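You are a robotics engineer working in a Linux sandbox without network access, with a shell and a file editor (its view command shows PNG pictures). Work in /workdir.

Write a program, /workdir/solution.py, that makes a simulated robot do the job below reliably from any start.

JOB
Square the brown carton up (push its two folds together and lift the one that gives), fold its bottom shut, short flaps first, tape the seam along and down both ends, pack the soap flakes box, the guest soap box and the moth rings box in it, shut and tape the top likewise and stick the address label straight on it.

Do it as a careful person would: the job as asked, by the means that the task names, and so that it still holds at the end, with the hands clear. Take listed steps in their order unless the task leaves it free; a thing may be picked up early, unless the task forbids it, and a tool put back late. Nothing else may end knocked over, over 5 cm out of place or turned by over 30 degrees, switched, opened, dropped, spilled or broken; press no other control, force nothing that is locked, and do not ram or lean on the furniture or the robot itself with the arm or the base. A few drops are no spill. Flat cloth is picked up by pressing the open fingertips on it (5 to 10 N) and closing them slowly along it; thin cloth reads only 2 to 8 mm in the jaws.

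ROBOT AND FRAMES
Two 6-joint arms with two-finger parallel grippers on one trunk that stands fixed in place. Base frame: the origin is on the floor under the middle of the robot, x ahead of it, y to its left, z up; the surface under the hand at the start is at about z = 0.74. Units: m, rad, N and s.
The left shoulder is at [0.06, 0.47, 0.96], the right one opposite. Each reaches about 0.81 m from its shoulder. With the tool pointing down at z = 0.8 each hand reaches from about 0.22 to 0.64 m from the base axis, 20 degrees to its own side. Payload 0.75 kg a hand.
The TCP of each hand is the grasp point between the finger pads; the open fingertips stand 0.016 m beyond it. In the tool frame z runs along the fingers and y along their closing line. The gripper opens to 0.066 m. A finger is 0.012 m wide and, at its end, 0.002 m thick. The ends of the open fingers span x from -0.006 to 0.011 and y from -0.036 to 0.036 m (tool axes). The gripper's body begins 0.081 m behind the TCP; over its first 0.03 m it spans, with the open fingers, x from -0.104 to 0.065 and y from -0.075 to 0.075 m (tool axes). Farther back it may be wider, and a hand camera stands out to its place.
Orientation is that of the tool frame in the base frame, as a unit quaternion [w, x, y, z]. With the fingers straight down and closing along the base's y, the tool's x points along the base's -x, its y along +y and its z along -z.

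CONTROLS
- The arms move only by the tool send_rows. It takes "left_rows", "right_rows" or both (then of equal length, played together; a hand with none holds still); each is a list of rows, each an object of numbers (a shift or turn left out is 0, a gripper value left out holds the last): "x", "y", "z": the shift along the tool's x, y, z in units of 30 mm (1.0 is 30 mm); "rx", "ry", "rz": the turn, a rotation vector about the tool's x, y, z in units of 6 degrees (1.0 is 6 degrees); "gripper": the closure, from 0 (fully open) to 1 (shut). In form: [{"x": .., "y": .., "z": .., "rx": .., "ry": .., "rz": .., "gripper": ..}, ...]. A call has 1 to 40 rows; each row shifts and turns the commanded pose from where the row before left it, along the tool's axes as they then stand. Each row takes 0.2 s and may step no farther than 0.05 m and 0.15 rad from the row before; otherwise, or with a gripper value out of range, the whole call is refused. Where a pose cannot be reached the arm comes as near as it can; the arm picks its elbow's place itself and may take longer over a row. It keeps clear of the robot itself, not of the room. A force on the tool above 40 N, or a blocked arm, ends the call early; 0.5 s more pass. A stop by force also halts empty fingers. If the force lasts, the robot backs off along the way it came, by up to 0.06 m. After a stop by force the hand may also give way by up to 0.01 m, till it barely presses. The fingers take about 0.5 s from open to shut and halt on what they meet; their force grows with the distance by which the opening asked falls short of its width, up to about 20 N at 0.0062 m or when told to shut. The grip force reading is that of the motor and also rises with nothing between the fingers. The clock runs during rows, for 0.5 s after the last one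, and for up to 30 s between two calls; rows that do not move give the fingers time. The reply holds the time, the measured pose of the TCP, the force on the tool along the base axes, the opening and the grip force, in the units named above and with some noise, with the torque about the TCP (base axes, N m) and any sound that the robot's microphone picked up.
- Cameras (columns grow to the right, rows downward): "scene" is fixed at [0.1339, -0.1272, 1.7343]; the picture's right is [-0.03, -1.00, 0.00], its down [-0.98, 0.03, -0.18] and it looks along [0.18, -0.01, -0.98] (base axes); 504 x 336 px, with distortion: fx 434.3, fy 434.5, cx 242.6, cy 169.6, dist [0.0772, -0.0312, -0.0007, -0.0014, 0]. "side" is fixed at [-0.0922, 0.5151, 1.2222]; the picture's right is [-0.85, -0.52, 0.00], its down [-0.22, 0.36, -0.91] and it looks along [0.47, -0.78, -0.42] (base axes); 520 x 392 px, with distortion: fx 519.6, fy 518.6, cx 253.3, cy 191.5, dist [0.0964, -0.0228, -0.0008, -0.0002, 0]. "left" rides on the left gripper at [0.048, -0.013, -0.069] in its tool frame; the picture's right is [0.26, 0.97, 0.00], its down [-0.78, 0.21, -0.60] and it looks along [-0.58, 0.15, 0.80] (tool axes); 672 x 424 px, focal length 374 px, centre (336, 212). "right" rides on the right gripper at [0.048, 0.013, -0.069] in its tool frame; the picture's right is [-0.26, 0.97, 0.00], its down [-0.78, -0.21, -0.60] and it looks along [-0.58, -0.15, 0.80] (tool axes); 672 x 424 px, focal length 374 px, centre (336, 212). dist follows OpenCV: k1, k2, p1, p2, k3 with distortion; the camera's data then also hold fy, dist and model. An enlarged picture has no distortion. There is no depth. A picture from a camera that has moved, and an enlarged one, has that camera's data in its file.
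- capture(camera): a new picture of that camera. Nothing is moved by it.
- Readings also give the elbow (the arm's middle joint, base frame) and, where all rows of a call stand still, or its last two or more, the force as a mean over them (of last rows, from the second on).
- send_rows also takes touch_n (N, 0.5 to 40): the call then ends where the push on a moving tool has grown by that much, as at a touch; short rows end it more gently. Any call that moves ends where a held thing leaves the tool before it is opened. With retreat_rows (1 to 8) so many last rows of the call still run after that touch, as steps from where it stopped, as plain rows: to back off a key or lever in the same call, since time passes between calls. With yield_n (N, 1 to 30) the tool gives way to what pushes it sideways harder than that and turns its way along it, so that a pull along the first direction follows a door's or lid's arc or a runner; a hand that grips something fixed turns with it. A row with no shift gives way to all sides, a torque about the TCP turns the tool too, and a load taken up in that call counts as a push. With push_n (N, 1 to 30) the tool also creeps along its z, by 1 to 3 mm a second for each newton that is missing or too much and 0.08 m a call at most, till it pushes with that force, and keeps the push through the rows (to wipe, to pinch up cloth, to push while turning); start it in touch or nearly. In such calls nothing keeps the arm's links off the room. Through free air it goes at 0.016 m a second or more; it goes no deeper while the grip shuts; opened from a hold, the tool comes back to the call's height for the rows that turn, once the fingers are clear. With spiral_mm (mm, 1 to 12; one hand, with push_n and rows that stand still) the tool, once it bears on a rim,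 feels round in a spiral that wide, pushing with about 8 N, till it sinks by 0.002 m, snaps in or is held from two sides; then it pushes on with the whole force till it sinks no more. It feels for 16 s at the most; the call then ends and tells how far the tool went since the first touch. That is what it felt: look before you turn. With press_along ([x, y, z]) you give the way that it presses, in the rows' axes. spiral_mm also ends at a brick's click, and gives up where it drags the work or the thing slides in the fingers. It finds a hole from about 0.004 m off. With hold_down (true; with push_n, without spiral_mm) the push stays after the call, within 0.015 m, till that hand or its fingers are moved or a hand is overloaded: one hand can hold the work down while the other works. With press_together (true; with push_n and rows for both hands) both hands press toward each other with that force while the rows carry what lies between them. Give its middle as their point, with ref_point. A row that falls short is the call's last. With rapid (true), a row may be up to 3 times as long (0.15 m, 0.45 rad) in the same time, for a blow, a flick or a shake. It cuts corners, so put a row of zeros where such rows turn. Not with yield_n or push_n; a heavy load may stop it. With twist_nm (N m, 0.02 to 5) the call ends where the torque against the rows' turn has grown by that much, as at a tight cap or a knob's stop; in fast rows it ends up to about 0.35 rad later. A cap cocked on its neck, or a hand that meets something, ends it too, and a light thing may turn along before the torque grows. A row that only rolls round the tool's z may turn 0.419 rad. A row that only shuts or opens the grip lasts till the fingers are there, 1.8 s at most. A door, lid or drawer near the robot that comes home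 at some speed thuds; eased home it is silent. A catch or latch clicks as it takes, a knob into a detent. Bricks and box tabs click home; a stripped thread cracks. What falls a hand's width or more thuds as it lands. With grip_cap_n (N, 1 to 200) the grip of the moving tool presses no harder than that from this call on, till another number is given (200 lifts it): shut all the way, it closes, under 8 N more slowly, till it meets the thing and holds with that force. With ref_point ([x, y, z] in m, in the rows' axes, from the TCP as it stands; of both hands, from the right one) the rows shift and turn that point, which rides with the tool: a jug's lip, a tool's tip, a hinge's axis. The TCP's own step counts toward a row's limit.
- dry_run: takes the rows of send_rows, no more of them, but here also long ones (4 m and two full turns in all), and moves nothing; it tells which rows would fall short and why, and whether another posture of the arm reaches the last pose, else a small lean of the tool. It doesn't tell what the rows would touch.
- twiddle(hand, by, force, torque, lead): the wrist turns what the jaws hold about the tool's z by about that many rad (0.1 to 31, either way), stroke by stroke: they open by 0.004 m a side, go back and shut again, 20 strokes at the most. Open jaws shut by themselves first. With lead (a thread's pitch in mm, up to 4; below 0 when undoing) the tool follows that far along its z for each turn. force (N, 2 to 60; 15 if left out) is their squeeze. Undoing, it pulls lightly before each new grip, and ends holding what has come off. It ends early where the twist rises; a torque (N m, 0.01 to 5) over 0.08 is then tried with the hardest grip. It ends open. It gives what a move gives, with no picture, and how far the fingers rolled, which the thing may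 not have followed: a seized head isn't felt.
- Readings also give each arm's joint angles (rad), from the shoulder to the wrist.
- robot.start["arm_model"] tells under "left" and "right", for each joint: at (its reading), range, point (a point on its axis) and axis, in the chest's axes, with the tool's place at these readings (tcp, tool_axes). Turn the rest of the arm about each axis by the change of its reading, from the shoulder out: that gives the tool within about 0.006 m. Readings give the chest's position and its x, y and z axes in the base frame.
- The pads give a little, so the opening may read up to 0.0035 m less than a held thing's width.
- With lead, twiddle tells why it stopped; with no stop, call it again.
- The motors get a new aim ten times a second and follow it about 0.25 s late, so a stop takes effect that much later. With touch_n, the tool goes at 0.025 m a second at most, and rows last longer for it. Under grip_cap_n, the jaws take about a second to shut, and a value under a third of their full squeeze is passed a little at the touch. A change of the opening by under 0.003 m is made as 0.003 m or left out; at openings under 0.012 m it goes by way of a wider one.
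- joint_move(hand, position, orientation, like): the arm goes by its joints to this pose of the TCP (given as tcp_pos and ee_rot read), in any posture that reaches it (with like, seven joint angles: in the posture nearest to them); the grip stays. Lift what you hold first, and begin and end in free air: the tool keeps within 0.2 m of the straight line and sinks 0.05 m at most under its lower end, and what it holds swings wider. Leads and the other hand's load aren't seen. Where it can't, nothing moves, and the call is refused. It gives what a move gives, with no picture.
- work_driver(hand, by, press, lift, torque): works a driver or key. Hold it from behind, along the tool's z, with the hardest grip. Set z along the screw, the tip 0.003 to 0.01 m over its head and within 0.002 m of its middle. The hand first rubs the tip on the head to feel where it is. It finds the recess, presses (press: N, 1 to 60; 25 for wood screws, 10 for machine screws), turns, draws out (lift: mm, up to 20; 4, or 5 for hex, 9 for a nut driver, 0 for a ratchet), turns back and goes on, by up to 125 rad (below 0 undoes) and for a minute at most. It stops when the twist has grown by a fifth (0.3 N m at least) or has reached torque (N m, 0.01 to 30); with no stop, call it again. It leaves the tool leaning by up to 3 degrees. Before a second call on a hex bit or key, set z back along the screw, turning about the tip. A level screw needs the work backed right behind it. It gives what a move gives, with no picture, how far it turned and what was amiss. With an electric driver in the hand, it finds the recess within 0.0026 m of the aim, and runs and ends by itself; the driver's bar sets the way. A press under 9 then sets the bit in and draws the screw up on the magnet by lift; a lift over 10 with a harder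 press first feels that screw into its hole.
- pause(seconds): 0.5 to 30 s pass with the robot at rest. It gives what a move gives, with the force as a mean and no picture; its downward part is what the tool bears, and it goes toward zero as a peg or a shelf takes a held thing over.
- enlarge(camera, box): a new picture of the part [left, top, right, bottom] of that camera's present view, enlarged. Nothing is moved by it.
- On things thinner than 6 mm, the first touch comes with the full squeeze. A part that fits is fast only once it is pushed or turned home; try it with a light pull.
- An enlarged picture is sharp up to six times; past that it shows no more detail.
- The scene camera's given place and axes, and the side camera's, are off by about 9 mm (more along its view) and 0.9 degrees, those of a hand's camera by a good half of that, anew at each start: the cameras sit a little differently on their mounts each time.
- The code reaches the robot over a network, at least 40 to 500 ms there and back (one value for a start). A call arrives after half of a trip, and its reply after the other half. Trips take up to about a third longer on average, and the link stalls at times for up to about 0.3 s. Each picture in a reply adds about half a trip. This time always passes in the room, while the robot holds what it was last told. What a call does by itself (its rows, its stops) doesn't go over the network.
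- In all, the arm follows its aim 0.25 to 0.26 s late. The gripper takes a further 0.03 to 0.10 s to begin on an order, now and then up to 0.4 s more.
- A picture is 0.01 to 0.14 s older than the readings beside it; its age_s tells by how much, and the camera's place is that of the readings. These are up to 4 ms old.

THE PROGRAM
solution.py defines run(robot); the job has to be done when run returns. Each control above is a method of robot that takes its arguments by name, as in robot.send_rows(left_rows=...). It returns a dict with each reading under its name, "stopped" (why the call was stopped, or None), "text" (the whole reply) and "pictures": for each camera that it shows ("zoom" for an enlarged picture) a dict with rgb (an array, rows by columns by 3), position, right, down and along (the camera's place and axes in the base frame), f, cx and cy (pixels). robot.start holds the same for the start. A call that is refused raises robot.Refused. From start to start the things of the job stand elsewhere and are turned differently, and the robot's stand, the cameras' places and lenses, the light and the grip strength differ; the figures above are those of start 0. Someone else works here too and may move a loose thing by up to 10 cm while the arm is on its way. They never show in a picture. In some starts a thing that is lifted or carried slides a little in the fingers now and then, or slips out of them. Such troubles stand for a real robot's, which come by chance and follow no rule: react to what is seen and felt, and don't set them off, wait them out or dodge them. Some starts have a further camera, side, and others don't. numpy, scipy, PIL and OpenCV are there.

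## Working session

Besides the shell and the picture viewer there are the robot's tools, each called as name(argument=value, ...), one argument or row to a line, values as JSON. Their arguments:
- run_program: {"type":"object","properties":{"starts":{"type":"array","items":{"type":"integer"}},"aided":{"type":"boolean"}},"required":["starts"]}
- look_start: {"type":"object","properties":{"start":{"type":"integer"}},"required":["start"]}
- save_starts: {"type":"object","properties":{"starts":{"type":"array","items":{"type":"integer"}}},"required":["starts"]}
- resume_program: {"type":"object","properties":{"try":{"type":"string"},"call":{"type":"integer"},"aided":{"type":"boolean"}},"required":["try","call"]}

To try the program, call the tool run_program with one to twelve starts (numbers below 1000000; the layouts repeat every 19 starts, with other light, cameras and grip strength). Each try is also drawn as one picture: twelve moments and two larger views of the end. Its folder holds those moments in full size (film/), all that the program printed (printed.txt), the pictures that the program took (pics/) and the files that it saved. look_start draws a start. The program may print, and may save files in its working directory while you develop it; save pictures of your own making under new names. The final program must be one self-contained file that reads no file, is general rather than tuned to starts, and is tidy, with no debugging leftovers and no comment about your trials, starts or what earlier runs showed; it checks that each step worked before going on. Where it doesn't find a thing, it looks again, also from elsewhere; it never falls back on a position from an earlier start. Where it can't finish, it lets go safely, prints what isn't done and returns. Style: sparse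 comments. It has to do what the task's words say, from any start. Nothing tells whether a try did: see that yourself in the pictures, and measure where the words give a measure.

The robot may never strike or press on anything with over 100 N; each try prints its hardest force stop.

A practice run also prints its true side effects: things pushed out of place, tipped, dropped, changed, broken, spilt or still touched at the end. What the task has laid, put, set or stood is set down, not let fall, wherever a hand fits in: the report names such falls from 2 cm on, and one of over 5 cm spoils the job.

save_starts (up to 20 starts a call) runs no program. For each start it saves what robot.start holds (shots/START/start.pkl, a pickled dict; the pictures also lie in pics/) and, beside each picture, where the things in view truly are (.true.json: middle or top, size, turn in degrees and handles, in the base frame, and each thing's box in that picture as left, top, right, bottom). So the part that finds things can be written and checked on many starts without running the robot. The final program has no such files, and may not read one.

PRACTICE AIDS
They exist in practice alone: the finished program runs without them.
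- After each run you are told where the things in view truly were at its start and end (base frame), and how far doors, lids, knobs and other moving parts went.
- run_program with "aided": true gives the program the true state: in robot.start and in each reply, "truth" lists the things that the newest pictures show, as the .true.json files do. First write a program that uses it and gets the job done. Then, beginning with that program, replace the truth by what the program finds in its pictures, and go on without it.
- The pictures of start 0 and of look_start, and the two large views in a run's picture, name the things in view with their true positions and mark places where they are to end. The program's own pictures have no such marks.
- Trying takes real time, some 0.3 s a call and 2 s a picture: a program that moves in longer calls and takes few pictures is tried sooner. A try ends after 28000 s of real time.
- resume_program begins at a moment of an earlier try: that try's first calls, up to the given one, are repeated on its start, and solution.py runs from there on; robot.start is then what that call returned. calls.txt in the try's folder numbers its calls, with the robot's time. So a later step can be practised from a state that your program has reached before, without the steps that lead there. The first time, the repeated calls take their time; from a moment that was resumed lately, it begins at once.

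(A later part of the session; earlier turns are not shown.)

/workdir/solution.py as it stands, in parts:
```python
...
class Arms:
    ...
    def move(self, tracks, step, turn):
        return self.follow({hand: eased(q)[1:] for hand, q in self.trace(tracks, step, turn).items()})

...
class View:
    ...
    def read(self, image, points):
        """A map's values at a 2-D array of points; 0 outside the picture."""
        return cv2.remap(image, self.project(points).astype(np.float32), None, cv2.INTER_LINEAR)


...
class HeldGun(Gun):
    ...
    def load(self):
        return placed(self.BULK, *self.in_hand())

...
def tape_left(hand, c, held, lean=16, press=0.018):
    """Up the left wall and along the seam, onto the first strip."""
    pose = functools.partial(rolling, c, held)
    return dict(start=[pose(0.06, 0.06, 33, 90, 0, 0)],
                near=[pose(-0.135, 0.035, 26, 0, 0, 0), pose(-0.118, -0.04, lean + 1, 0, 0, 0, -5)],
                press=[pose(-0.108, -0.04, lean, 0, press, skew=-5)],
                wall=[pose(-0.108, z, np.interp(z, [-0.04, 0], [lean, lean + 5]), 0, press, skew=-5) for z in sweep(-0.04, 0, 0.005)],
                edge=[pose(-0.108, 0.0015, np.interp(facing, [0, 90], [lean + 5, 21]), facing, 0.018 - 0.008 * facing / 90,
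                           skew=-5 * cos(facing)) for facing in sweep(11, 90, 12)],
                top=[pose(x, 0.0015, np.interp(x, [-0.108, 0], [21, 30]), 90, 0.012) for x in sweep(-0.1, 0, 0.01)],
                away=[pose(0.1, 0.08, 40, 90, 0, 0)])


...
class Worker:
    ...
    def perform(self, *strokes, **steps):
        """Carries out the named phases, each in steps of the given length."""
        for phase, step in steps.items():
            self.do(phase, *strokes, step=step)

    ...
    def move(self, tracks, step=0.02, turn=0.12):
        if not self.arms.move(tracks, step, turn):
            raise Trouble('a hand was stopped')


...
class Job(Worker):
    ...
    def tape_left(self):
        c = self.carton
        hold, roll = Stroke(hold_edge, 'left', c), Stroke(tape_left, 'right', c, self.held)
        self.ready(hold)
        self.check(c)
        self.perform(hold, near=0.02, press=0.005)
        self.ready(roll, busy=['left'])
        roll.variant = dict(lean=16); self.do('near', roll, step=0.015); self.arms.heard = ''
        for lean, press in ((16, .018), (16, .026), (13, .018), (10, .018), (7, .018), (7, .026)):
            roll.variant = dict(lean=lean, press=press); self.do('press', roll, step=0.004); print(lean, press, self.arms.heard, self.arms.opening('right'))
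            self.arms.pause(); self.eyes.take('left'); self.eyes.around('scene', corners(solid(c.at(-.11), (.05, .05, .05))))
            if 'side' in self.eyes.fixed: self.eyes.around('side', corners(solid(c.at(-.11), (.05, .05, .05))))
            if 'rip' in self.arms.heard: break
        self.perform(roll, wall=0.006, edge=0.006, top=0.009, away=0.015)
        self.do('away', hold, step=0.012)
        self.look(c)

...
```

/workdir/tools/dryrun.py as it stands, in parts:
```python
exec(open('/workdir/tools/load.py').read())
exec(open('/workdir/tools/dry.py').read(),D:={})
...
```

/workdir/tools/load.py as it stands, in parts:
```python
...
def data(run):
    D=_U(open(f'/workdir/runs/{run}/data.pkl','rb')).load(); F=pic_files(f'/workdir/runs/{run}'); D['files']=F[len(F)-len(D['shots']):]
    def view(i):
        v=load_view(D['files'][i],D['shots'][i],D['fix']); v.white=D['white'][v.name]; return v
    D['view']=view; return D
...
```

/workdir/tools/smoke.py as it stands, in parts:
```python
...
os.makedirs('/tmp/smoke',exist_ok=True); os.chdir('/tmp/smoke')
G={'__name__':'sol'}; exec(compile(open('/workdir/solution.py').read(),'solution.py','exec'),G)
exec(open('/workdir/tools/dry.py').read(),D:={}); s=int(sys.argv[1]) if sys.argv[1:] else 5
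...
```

```bash
cd /workdir && python - <<'EOF'
exec(open('/workdir/tools/load.py').read())
for s in (1,2,3,5,6,7,8,10,11,12):
    T=data(f'078_start{s}')['trace']; print(s,[[round(r['right_grasp_force']) for n,tag,k,r,h in T if tag==t][:2] for t in('tape_left.near','tape_left.press','tape_left.wall')],end=' | ')
s=open('/workdir/solution.py').read()
s=s.replace("((16, .018), (16, .026), (13, .018), (10, .018), (7, .018), (7, .026))","((16, .028),)")
s=s.replace("self.perform(roll, wall=0.006, edge=0.006, top=0.009, away=0.015)","""for p in roll['wall'][2::2] + roll['edge'][::2]:
            self.move({'right': [p]}, 0.006)
        self.perform(roll, top=0.009, away=0.015)""").replace("0.018 - 0.008 * facing / 90","np.interp(facing, [0, 90], [press, 0.01])")
open('/workdir/solution.py','w').write(s)
EOF
```

```text
1 [[33, 33], [33, 33], [33, 33]] | 2 [[33, 33], [33, 34], [33, 33]] | 3 [[32, 33], [33, 33], [33, 33]] | 5 [[33, 33], [33, 33], [33, 33]] | 6 [[32, 32], [32, 32], [32, 32]] | 7 [[24, 24], [24, 24], [24, 23]] | 8 [[33, 33], [33, 33], [33, 33]] | 10 [[29, 29], [29, 29], [29, 28]] | 11 [[33, 33], [33, 33], [33, 33]] | 12 [[30, 30], [30, 30], [30, 30]] | 
```

resume_program(
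  try="078_start12",
  call=763,
  aided=true,
)

```text
start 12: the program ran to its end; ended at 1681 s after 121 calls; force stops 0; side effects: none; picture: runs/081_start12/film.png
truly, at the start (base frame, m): brown carton middle [0.477, -0.179, 0.742], turned -82.0 degrees; soap flakes box middle [0.41, 0.114, 0.77], turned -94.0 degrees; brown carton inside top [0.435, -0.185, 0.818], turned -82.0 degrees; guest soap box middle [0.448, 0.23, 0.76], turned -92.0 degrees; moth rings box middle [0.322, 0.153, 0.771], turned -96.0 degrees; address label middle [0.553, 0.154, 0.815], turned -76.0 degrees; brown carton left bottom flap middle [0.391, -0.161, 0.748], turned to 0.0 degrees (shut 90.0, open 0.0); label feeder middle [0.578, 0.16, 0.777], turned -76.0 degrees; brown carton front bottom flap middle [0.391, -0.192, 0.742], turned to 0.0 degrees (shut 90.0, open 0.0); brown carton left wall middle [0.472, -0.15, 0.748], turned to 2.0 degrees (shut 90.0, open 0.0); brown carton back bottom flap middle [0.413, -0.34, 0.751], turned to 0.0 degrees (shut 90.0, open 0.0); brown carton left top flap middle [0.554, -0.138, 0.748], turned to 0.0 degrees (shut 90.0, open 0.0); brown carton right bottom flap middle [0.421, -0.369, 0.744], turned to -0.0 degrees (shut 90.0, open 0.0); brown carton front top flap middle [0.562, -0.167, 0.742], turned to 0.0 degrees (shut 90.0, open 0.0); brown carton back wall middle [0.498, -0.328, 0.751], turned to 178.0 degrees (shut 90.0, open 0.0)
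truly, at the end (base frame, m): brown carton middle [0.439, -0.113, 0.79], turned -93.0 degrees; address label middle [0.553, 0.154, 0.815], turned -76.0 degrees; brown carton right top flap middle [0.357, -0.181, 0.834], turned to 90.0 degrees (shut 90.0, open 0.0); brown carton left top flap middle [0.367, -0.044, 0.834], turned to 90.0 degrees (shut 90.0, open 0.0); brown carton right wall middle [0.357, -0.22, 0.79], turned to 87.5 degrees (shut 90.0, open 0.0); brown carton left wall middle [0.367, -0.006, 0.79], turned to 87.5 degrees (shut 90.0, open 0.0); brown carton back top flap middle [0.323, -0.114, 0.838], turned to 90.3 degrees (shut 90.0, open 0.0); brown carton front top flap middle [0.4, -0.112, 0.838], turned to 90.2 degrees (shut 90.0, open 0.0); brown carton back wall middle [0.285, -0.112, 0.79], turned to 92.5 degrees (shut 90.0, open 0.0); label feeder middle [0.578, 0.16, 0.777], turned -76.0 degrees; red tape gun middle [0.515, -0.508, 0.769], turned -10.0 degrees; carton leaflet middle [0.724, -0.145, 0.873], turned -87.0 degrees
truly, parts that move: brown carton left bottom flap turns from 90 (shut) to 0 (open) degrees: 0 at the start, 0 to 89.7 on the way, 89.7 at the end; brown carton front bottom flap turns from 90 (shut) to 0 (open) degrees: 0 at the start, 0 to 90 on the way, 90 at the end; brown carton left wall turns from 90 (shut) to 0 (open) degrees: 2 at the start, 2 to 87.6 on the way, 87.5 at the end; brown carton back bottom flap turns from 90 (shut) to 0 (open) degrees: 0 at the start, 0 to 0 on the way, 0 at the end; brown carton left top flap turns from 90 (shut) to 0 (open) degrees: 0 at the start, 0 to 90 on the way, 90 at the end; brown carton right bottom flap turns from 90 (shut) to 0 (open) degrees: -0 at the start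, -0 to 89.7 on the way, 89.7 at the end; brown carton front top flap turns from 90 (shut) to 0 (open) degrees: 0 at the start, 0 to 90.2 on the way, 90.2 at the end; brown carton back wall turns from 90 (shut) to 0 (open) degrees: 178 at the start, 92.4 to 178 on the way, 92.5 at the end
838 tape_left.press 16 0.028 heard: rip 0.023
879 to watch tape is missing on the left; trying again
12 tape the top: Trouble('it failed five times') | call 884 real 239
```

```bash
cd /workdir && ls && wc -l p/*.py
```

```text
cal_dev.json
p
pics
runs
shots
solution.py
src
start0
tools
view
   181 p/a_geometry.py
   107 p/b_kinematics.py
   260 p/c_arms.py
   233 p/d_cameras.py
   210 p/e_things.py
   166 p/f_fitting.py
   421 p/g_strokes.py
   166 p/h_planning.py
    95 p/i_survey.py
   191 p/k_job.py
   454 p/l_steps.py
    10 p/m_run.py
    96 p/x_dev.py
  2590 total
```

```bash
cd /workdir && cat p/g_strokes.py
```

```text
# ---------------------------------------------------------------- strokes: what one hand does in a step

class Stroke:
    """Named phases of poses, made anew from the things as they were last seen, in one of several variants."""

    def __init__(self, make, hand, *things):
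        self.make, self.hand, self.things = make, hand, things
        self.variant, self.path, self.slack = make.variants[0], None, None

    def phases(self, variant=None):
        return self.make(self.hand, *self.things, **(variant or self.variant))

    def __getitem__(self, phase):
        return self.phases()[phase]

    def touches(self):
        return [self.things[0].name if name == 'box' else name for name in self.make.touches]

    def tool(self):
        loads = [thing.load() for thing in self.things if isinstance(thing, HeldGun)]
        return joined([hand_shape(self.hand, self.make.width), *loads])


def stroke(width=OPEN, touches=('carton',), **choices):
    def declare(make):
        make.width, make.touches = width, touches
        make.variants = [dict(zip(choices, values)) for values in itertools.product(*choices.values())]
        make.variants.sort(key=lambda variant: sum(choices[key].index(value) for key, value in variant.items()))
        return make
    return declare


def leaning(out, lean):
    """The direction of fingers that point down while the hand leans out."""
    return -Z * cos(lean) - out * sin(lean)


def raised(pose, by):
    return moved(pose, by * Z)


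@stroke(touches=(), side=(0, 25, -25, 70, 140), steep=(48, 60), flip=(1, -1))
def watch(hand, thing, side, steep, flip):
    """Aims the hand's camera at a thing from its own side."""
    line = rot(Z, -SIDE[hand] * side) @ vec(0, -SIDE[hand] * cos(steep), sin(steep))
    return dict(start=[looking(hand, thing.middle() + 0.38 * line, thing.middle(), flip * Z)])


def sliding(start, end):
    """The carton's places on its way over the table, which bends toward the robot, where there is more room."""
    for share in sweep(0, 1, 0.125):
        ahead = share ** 2 if end.x > start.x else 1 - (1 - share) ** 2.5
        yield start.towards(end, share).but(x=start.towards(end, ahead).x)


def pressing(hand, c, x, z, lean, sign):
    return tip_at(c.at(x, 0, z + 0.0045 * sin(lean)), frame(leaning(SIDE[hand] * c.ex, lean), sign * c.ey))


@stroke(lean=(25, 0, 42), sign=(1, -1))
def drag(hand, carton, target, lean, sign):
    """The open fingertips press on the two folded long flaps and take the carton along."""
    way = [pressing(hand, c, 0, -0.001, lean, sign) for c in sliding(carton, target)]
    return dict(start=[raised(way[0], 0.1)], near=[raised(way[0], 0.055)], press=way[:1], go=way, away=[raised(way[-1], 0.1)])


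@stroke(0, lean=(0, 20, 40), sign=(1, -1))
def tow(hand, carton, target, lean, sign):
    """The shut fingers press the lying carton flat at its middle and take it along."""
    def pose(c, wall=0):
        return pressing(hand, c, WIDTH * cos(wall) - WIDTH / 2, WIDTH * sin(wall) + 0.005, lean, sign)
    walls = sweep(carton.wall, 0, 8)
    return dict(start=[raised(pose(carton, walls[0]), 0.06)], near=[raised(pose(carton, walls[0]), 0.012)],
                press=[pose(carton, wall) for wall in walls], go=[*map(pose, sliding(carton, target))],
                away=[pose(target, wall) for wall in walls[::-1]] + [raised(pose(target, walls[0]), 0.06)])


def slanted(out, lean):
    return frame_x(leaning(out, lean), out * cos(lean) - Z * sin(lean))


# Arms that press toward each other yield forward.
CLAMP_DRIFT = 0.005 * X


@stroke(lean=(12, 25, 3))
def slide(hand, carton, target, lean):
    """One of two hands that take the flat carton between them by its folds."""
    def pose(c, gap, up=0.0):
        fold = c.at(0.075 + SIDE[hand] * (0.183 + gap), 0, up - 0.0005 + 0.009 * sin(lean))
        return tip_at(fold, slanted(SIDE[hand] * c.ex, lean), x=-0.001)
    return dict(start=[pose(carton, 0.014, 0.06)], near=[pose(carton, 0.012, 0.014)], down=[pose(carton, 0.01)],
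                clamp=[pose(carton, -0.005)], go=[moved(pose(c, -0.005), -0.7 * CLAMP_DRIFT) for c in sliding(carton, target)],
                free=[pose(target, 0.012)], away=[pose(target, 0.014, 0.06)])


def wall_angles(c):
    """Where the walls stand now, and the angles at which to feel while they come apart."""
    first = c.wall if c.wall > 10 else 2
    return first, [angle for angle in (8, 20, 32) if angle > first], sweep(min(max(first, 32) + 4, 86), 90, 4.5)


@stroke()
def stop_fold(hand, c):
    """Holds the fold that stays on the table."""
    def pose(angle, gap=0.0):
        lean = np.interp(angle, [25, 85], [3, 52])
        return tip_at(c.at(-0.105 - gap, 0, -0.001 + 0.009 * sin(lean)), slanted(-c.ex, lean), x=-0.001)
    first, opening, rest = wall_angles(c)
    return dict(start=[raised(pose(first, 0.012 + 0.03 * sin(first)), 0.06)], near=[raised(pose(first, 0.01), 0.012)],
                down=[pose(first, 0.008)], squeeze=[pose(first)], open=[*map(pose, opening)], upright=[*map(pose, rest)],
                away=[raised(pose(90, 0.03), 0.02), raised(pose(60, 0.08), 0.1)])


@stroke(lean=(30, 18))
def lift_fold(hand, c, lean):
    """Pushes the other fold toward it and lifts it over."""
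    def pose(angle, gap=0.0):
        fold = vec(0.213 + 0.147 * cos(angle), 0.004 + 0.147 * sin(angle))
        x, z = fold + gap * unit(fold)
        depth = np.interp(angle, [20, 70], [0.0025, 0.005])
        return tip_at(c.at(x - 0.105, 0, z - np.interp(angle, [50, 90], [0, 0.008])),
                      slanted(c.ex, np.interp(angle, [30, 90], [lean, -10])), x=-0.001 - 0.42 * depth, depth=depth)
    first, opening, rest = wall_angles(c)
    return dict(start=[raised(pose(first, 0.014), 0.055)], near=[raised(pose(first, 0.012), 0.012)],
                down=[pose(first, 0.012)], squeeze=[pose(first, -0.012 if opening else -0.004)],
                open=[pose(angle, -0.0133 + angle / 6000) for angle in opening],
                upright=[pose(angle, -0.005) for angle in rest],
                lift=[raised(pose(90, -0.005), 0.03)], away=[raised(pose(90, 0.02), 0.08)])


@stroke(0, swing=(30, 10), dip=(0.2, 0.45), sign=(1, -1))
def brace(hand, c, swing, dip, sign):
    """Folds a short bottom flap in while the carton lies, so that it keeps the walls from springing back."""
    def pose(angle, off=0.0):
        off, turn = off + 0.003, swing * angle / 100
        point = c.at(-0.1035 + 0.06 * sin(angle) - off * cos(angle), -0.05 - 0.06 * cos(angle) - off * sin(angle), 0.1)
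        return tip_at(point, frame_x(c.axes @ vec(cos(turn), sin(turn), -dip), -sign * Z))
    return dict(start=[pose(0, 0.07)], near=[pose(0, 0.008)], fold=[pose(angle) for angle in sweep(0, 100, 8)],
                away=[pose(angle, 0.006) for angle in sweep(90, 10, 20)] + [pose(0, 0.06)])


def carried(start, via, end, turn, share, up=0.0):
    """The middle of the carton's walls and its attitude on its way to via, rolled toward the robot there, and on to the end."""
    place, roll = start.towards(via, min(share, 1)).towards(end, max(share - 2, 0)), -turn * np.clip(share - 1, 0, 1)
    middle = 0.078 * Z if start.lying else -HEIGHT / 2 * Z
    lowest = ((corners(start.shape()) - middle) @ rot(X, roll)[2]).min()
    return vec(place.x, place.y, place.z - lowest + up), place.axes @ rot(X, roll), middle


def carry_shares(turn):
    return [0, 0.5, *sweep(1, 2, 10 / max(turn, 10)), 2.5, 3]


def carry_sweep(start, via, end, turn):
    ways = (carried(start, via, end, turn, share, 0.02) for share in carry_shares(turn))
    return joined(placed(start.shape(), centre - axes @ middle, axes) for centre, axes, middle in ways)


@stroke(twist=(-18, 18, 0, -36, 36), tilt=(7, 0, 14), sign=(1, -1))
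def carry(hand, start, via, end, turn, twist, tilt, sign, squeeze=-0.004):
    """One of two hands that clamp the carton between its end walls."""
    def pose(share, gap, up=0.0):
        centre, axes, _ = carried(start, via, end, turn, share, up)
        centre = centre - CLAMP_DRIFT * (gap < 0 and share + up > 0)
        out, lean = SIDE[hand] * X, tilt * (1 - 2 * np.clip(share - 1, 0, 1) * (turn == 180))
        if start.lying:
            grip, tool = 0.022 * Z, frame(-out * cos(tilt - 7) + Y * sin(tilt - 7) * np.clip(share - 1, 0, 1), sign * Z)
        else:
            grip, tool = (-0.012 if turn else 0.012) * Z, frame_x(leaning(out, 90 - lean), rot(X, twist) @ Z * sign)
        return tip_at(centre + axes @ (grip + out * (0.108 + gap)), axes @ tool)
    return dict(start=[pose(0, 0.05, 0.12)], near=[pose(0, 0.045, 0.03), pose(0, 0.025)], clamp=[pose(0, squeeze)],
                lift=[pose(0, squeeze, 0.02)], go=[pose(share, squeeze, 0.02) for share in carry_shares(turn)],
                lower=[pose(3, squeeze)], free=[pose(3, 0.025)], away=[pose(3, 0.045, 0.03), pose(3, 0.05, 0.12)])


def straddling(c, side, along, lean, tilt, sign):
    """One open finger folds a flap while the other comes down outside its wall and holds the carton back."""
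    out = c.out(side)
    axes = frame(leaning(out, lean) * cos(tilt) + c.ex * sin(tilt), sign * (out * cos(lean) - Z * sin(lean)))
    return lambda angle, off=0.0: tip_at(c.on_flap(side, angle, OPEN * cos(lean) - 0.0055, off) + along, axes, y=-sign * 0.034)


@stroke(sign=(1, -1))
def hold_short(hand, c, sign):
    pose, rest = straddling(c, 'left', 0.032 * c.ey, 48, 0, sign), min(c.left, 60)
    return dict(start=[raised(pose(rest, 0.028), 0.06)], near=[pose(rest, 0.014)],
                half=[pose(angle) for angle in np.linspace(rest - 10, max(rest, 40), 11)],
                fold=[pose(angle) for angle in np.linspace(max(rest, 40), 97, 9)],
                away=[moved(pose(97), 0.02 * Z - 0.03 * c.ex), moved(pose(97), 0.11 * Z - 0.08 * c.ex)])


@stroke()
def span_shorts(hand, c):
    """Folds the right flap with one finger; then each finger holds one short flap down."""
    def pose(angle, off=0.0, inward=0.0, lean=12):
        point = c.on_flap('right', angle, 0.055, off) + 0.032 * c.ey - inward * c.ex
        return tip_at(point, frame(leaning(c.ex, max(lean, 8 - angle)), -c.ex), y=-0.033)
    rest, over = min(c.right, 60), 0.0165 if c.legs else 0.022
    return dict(start=[raised(pose(rest, 0.02), 0.07)], near=[pose(rest, 0.014)],
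                half=[pose(angle) for angle in np.linspace(rest - 10, max(rest, 40), 11)],
                fold=[pose(angle) for angle in np.linspace(max(rest, 40), 92, 9)],
                span=[pose(92, 0, over - 0.0035), pose(98, 0, over, 0)],
                away=[raised(pose(98, 0, over, 0), 0.02), pose(90, 0.1, -0.05, 30)])


@stroke(0.05, sign=(1, -1))
def pinch_long(hand, c, sign):
    """Takes the near flap by its end and rolls it about its crease, which puts no push on the carton."""
    def pose(angle, lead=0.0, back=0.0):
        roll = angle + lead
        axes = frame(c.ex * cos(15) - (Z * cos(roll) + c.ey * sin(roll)) * sin(15), sign * (c.ey * cos(roll) - Z * sin(roll)))
        return tip_at(c.on_flap('near', angle, 0.056, -0.0017) - (0.083 + back) * c.ex, axes)
    rest = min(c.near, 42)
    return dict(start=[raised(pose(rest, 0, 0.075), 0.04)], near=[pose(rest, 0, 0.05)], around=[pose(rest)],
                fold=[pose(angle, min(angle - rest, 14)) for angle in sweep(rest, 72, 4.5)],
                back=[pose(angle) for angle in sweep(65, 42, 8)],
                away=[pose(42, 0, 0.06), moved(pose(42, 0, 0.06), 0.05 * (Z - c.ey))])


@stroke(sign=(1, -1))
def hold_long(hand, c, sign):
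    pose, rest = straddling(c, 'near', -0.05 * c.ex, 22, 22, sign), min(c.near, 60)
    return dict(start=[moved(pose(rest, 0.04), 0.04 * Z - 0.05 * c.ex)], near=[pose(rest - 8, 0.025), pose(rest - 5, 0.006)],
                fold=[pose(angle) for angle in sweep(rest - 5, 98, 6.5)],
                away=[pose(75, 0.01), pose(50, 0.03), moved(pose(50, 0.03), 0.05 * Z - 0.04 * c.ex)])


@stroke(0, sign=(1, -1))
def push_long(hand, c, sign):
    axes, rest = frame_x(c.axes @ vec(-0.61, -0.18, -0.77), sign * Z), min(c.far, 60)

    def pose(angle, off=0.0):
        return tip_at(c.on_flap('far', angle, 0.057, off + 0.003) - 0.04 * c.ex, axes)
    return dict(start=[moved(pose(rest, 0.03), 0.08 * Z + 0.04 * c.ex)], near=[raised(pose(rest, 0.025), 0.04), pose(rest, 0.016)],
                fold=[pose(angle) for angle in sweep(rest - 12, 96, 6.5)],
                away=[raised(pose(75), 0.02), raised(pose(65), 0.06), moved(pose(65), 0.09 * Z + 0.06 * c.ex)])


def spreading(hand, c, side, lean):
    out = SIDE[hand] * c.ex

    def pose(angle):
        return tip_at(c.on_flap(side, angle, 0.058, -0.0067), frame_x(leaning(out, lean), -out))
    inside = max(getattr(c, side), 0) + 16
    return dict(start=[moved(pose(inside), 0.08 * Z + 0.03 * out)], near=[raised(pose(inside), 0.035)], enter=[pose(inside)],
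                bend=[pose(angle) for angle in sweep(16, -58, 6.5)],
                away=[*map(pose, (-45, -30, -12)), moved(pose(-12), 0.06 * Z + 0.02 * out), moved(pose(-12), 0.09 * Z + 0.05 * out)])


@stroke(0)
def spread_short(hand, c):
    return spreading(hand, c, hand, 20)


@stroke(0)
def spread_long(hand, c):
    return spreading(hand, c, {'left': 'near', 'right': 'far'}[hand], 35)


def handling(box, entry, target, tilt, offset, over, side):
    """Grips a box from above and sets it down elsewhere; the target's turn says how the hand stands there."""
    def pose(b, up=0.0):
        return tip_at(b.at(0, offset, b.size[2] - 0.016 + up), b.axes @ rot(X, tilt) @ frame(-Z, -X))
    box = box.but(yaw=target.yaw + side + wrap(box.yaw - target.yaw - side, 90 if box.size[0] == box.size[1] else 180))
    return dict(start=[pose(box, 0.085)], near=[pose(box, 0.036)], around=[pose(box)], lift=[pose(box, over)],
                go=[pose(box.towards(entry, share), over) for share in sweep(0, 1, 0.25)], over=[pose(target, 0.62 * over)],
                above=[pose(target, 0.012)], down=[pose(target)], out=[pose(target, 0.03)],
                away=[pose(target, 0.62 * over), pose(entry, over)])


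@stroke(touches=('box',), tilt=(0, 15, -15), side=(45, -45, 135, -135))
def park_box(hand, box, target, tilt, side):
    return handling(box, target, target, tilt, 0, 0.1, side)


# Where a box goes in the carton, how the hand tilts, and how far off the middle it grips.
PACKING = {'soap flakes box': (0.039, 0.014, 14, 0), 'guest soap box': (-0.037, -0.027, 0, 0.004),
           'moth rings box': (-0.035, 0.042, 18, -0.002)}


def packed(box, c, along=None):
    x, y, _ = c.at(along or PACKING[box.name][0], PACKING[box.name][1])
    return box.but(x=x, y=y, yaw=c.yaw, height=0.008)


@stroke(touches=('carton', 'box'), side=(45, -45, 135, -135))
def pack_box(hand, box, c, side):
    return handling(box, packed(box, c, -0.045), packed(box, c), *PACKING[box.name][2:], 0.185, side)


def gun_arc(gun, angle, tilt, slid=0.0):
    """The hand's pose on the handle when the gun is raised about its roller end."""
    ahead, up = 0.241 - (0.241 + slid) * cos(angle) + 0.03 * sin(angle), (0.241 + slid) * sin(angle) - 0.03 * (1 - cos(angle))
    return gun.at(ahead, 0, up + 0.006), gun.axes @ rot(Y, -tilt) @ DOWN @ rot(Z, 180 * gun.flipped)


def hanging(gun, tilt=0):
    return vec(0.35, min(gun.y, -0.45), 1.09), rot(Y, -tilt) @ DOWN


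@stroke(touches=('tape gun',))
def take_gun(hand, gun):
    """The gun swings down in the grip as it is raised; the hand tilts to meet it."""
    grip = gun_arc(gun, 0, 0)
    return dict(start=[raised(grip, 0.13)], near=[raised(grip, 0.05)], around=[grip],
                lift=[gun_arc(gun, angle, min(0.6 * angle, 38)) for angle in sweep(0, 66, 6)],
                hang=[raised(gun_arc(gun, 66, 38), 0.06), hanging(gun, 24 if gun.flipped else -24), hanging(gun)])


@stroke(0.02, touches=('tape gun',))
def align_gun(hand, gun, held):
    """Tilting lets the gun's weight turn it back in line with the fingers."""
    return dict(start=[hanging(gun)], tilt=[hanging(gun, math.copysign(26, held.swing)), hanging(gun)])


@stroke(touches=('tape gun',), tilt=(20, 30))
def lay_gun(hand, gun, swing, slid, tilt):
    first = 90 - tilt - swing
    touch = gun_arc(gun, first, tilt, slid)
    return dict(start=[hanging(gun)], near=[raised(touch, 0.06), raised(touch, 0.012)], touch=[touch],
                lay=[raised(gun_arc(gun, angle, tilt * angle / first, slid), -0.002) for angle in sweep(first, 0, 5)],
                away=[raised(gun_arc(gun, 0, 0, slid), 0.12)])


WALL_PRESSES = sweep(-0.003, 0.024, 0.003)


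def rolling(c, held, x, z, lean, facing, press, give=6.2, skew=0.0):
    """The roller pressed on a place of the seam's line, on a face from 0 (left wall) by 90 (top) to 180 (right wall)."""
    def axes(angle):
        pull = rot(Z, skew) @ c.ex
        return np.column_stack([leaning(pull, angle), Z * sin(angle) - pull * cos(angle), cross(Z, pull)])
    roller = c.at(x, 0, z) + (Z * sin(facing) - c.ex * cos(facing)) * (0.0125 - press)
    origin, turn = held.but(give=0).in_hand()
    R = axes(lean - give) @ turn.T
    return roller - axes(lean) @ Gun.ROLLER - R @ origin + 0.006 * Z, R


@stroke(0.02, touches=('tape gun',))
def show_gun(hand, c, held):
    return dict(start=[rolling(c, held, 0, 0.1, 45, 90, 0, 0)])


def holding(c, along, turn, lean, sign):
    axes = c.axes @ rot(Z, turn) @ frame(leaning(-X, lean), sign * Y)
    return lambda up, across=0.0: tip_at(c.at(along, across, up), axes)


@stroke(sign=(1, -1))
def hold_end(hand, c, sign):
    """Holds both long flaps down at the left end."""
    pose = holding(c, -0.08, 0, 42, sign)
    clear = moved(pose(0.11), -0.02 * c.ex)
    return dict(start=[clear], near=[pose(0.065)], press=[pose(-0.012)], away=[pose(0.04), clear])


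@stroke(sign=(1, -1))
def hold_edge(hand, c, sign):
    """Holds the carton down by its near flap, clear of the seam."""
    pose = holding(c, -0.035, 80, 47, sign)
    return dict(start=[pose(0.08, -0.1)], near=[pose(0.025, -0.052)], press=[pose(-0.025, -0.052)],
                away=[pose(0.02, -0.052), pose(0.08, -0.1)])


@stroke(0.02, touches=('carton', 'tape gun'))
def tape_right(hand, c, held):
    """From the middle of the seam to the right end and down that wall."""
    pose = functools.partial(rolling, c, held)
    return dict(start=[pose(0.1, 0.1, 45, 90, 0, 0)], near=[pose(-0.02, 0.045, 45, 90, 0, 0), pose(-0.02, 0.015, 45, 90, 0, 0)],
                press=[pose(-0.02, 0.0015, 45, 90, 0.012)],
                top=[pose(x, 0.0015, np.interp(x, [0.03, 0.108], [45, 60]), 90, 0.012) for x in sweep(-0.02, 0.108, 0.01)],
                edge=[pose(0.122, 0.004, 65, 135, 0, 4), pose(0.118, -0.02, 80, 180, 0, -4.3)],
                land=[pose(0.108, -0.02, 80, 180, press, -4.3) for press in WALL_PRESSES],
                wall=[pose(0.108, -0.052, 80, 180, press, -4.3) for press in WALL_PRESSES[::-1]],
                away=[pose(0.16, -0.02, 60, 180, 0, 0), pose(0.2, 0.05, 35, 180, 0, 0)])


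@stroke(0.02, touches=('carton', 'tape gun'))
def tape_left(hand, c, held, lean=10, press=0.018):
    """Up the left wall and along the seam, onto the first strip."""
    pose = functools.partial(rolling, c, held)
    return dict(start=[pose(0.06, 0.06, 33, 90, 0, 0)],
                near=[pose(-0.135, 0.035, 26, 0, 0, 0), pose(-0.118, -0.04, lean + 1, 0, 0, 0, -5)],
                press=[pose(-0.108, -0.04, lean, 0, press, skew=-5)],
                wall=[pose(-0.108, z, np.interp(z, [-0.04, 0], [lean, lean + 5]), 0, press, skew=-5) for z in sweep(-0.04, 0, 0.005)],
                edge=[pose(-0.108, 0.0015, np.interp(facing, [0, 90], [lean + 5, 21]), facing, 0.018 - 0.008 * facing / 90,
                           skew=-5 * cos(facing)) for facing in sweep(11, 90, 12)],
                top=[pose(x, 0.0015, np.interp(x, [-0.108, 0], [21, 30]), 90, 0.012) for x in sweep(-0.1, 0, 0.01)],
                away=[pose(0.1, 0.08, 40, 90, 0, 0)])


LABEL_SIDE = -0.03


@stroke(0.026, touches=('carton', 'label feeder'), sign=(1, -1), turn=(-25, -5, -45))
def take_label(hand, label, c, sign, turn):
    """Pinches the end that juts out of the feeder, and lays the label's other end down first."""
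    def pose(point, way, pitch, back=0.0):
        axes = rot(cross(Z, way), pitch) @ frame(rot(Z, turn) @ way, sign * Z)
        return tip_at(point - back * axes[:, 2], axes)
    end, spot, way = label.at(0, -0.042), c.at(-0.042, LABEL_SIDE, 0.002), c.ex
    high = max(spot[2] + 0.07 - end[2], 0.06)
    return dict(start=[raised(pose(end, label.ey, 12, 0.06), 0.06)], near=[pose(end, label.ey, 12, 0.04)],
                around=[pose(end, label.ey, 12)], peel=[raised(pose(end, label.ey, 12, 0.02), 0.03)],
                go=[raised(pose(end, label.ey, 12, 0.03), high), raised(pose(spot, way, 28), 0.07)],
                lay=[raised(pose(spot, way, 28), 0.012)],
                out=[moved(pose(spot, way, 28), 0.012 * Z - 0.035 * way)],
                away=[moved(pose(spot, way, 28), 0.08 * Z - 0.08 * way)])


@stroke(0.04, sign=(1, -1), lean=(25, 10))
def press_label(hand, c, label, sign, lean):
    axes = frame(leaning(c.ex, lean), sign * c.ey)
    phases = dict(start=[tip_at(label.at(0, 0.07, 0.08), axes)])
    for i, along in enumerate((0.04, 0.015, -0.015, -0.04)):
        above = tip_at(label.at(0, along, 0.016), axes)
        phases.update({f'above {i}': [above], f'press {i}': [raised(above, -0.023)], f'lift {i}': [above]})
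    return dict(phases, away=phases['start'])
```

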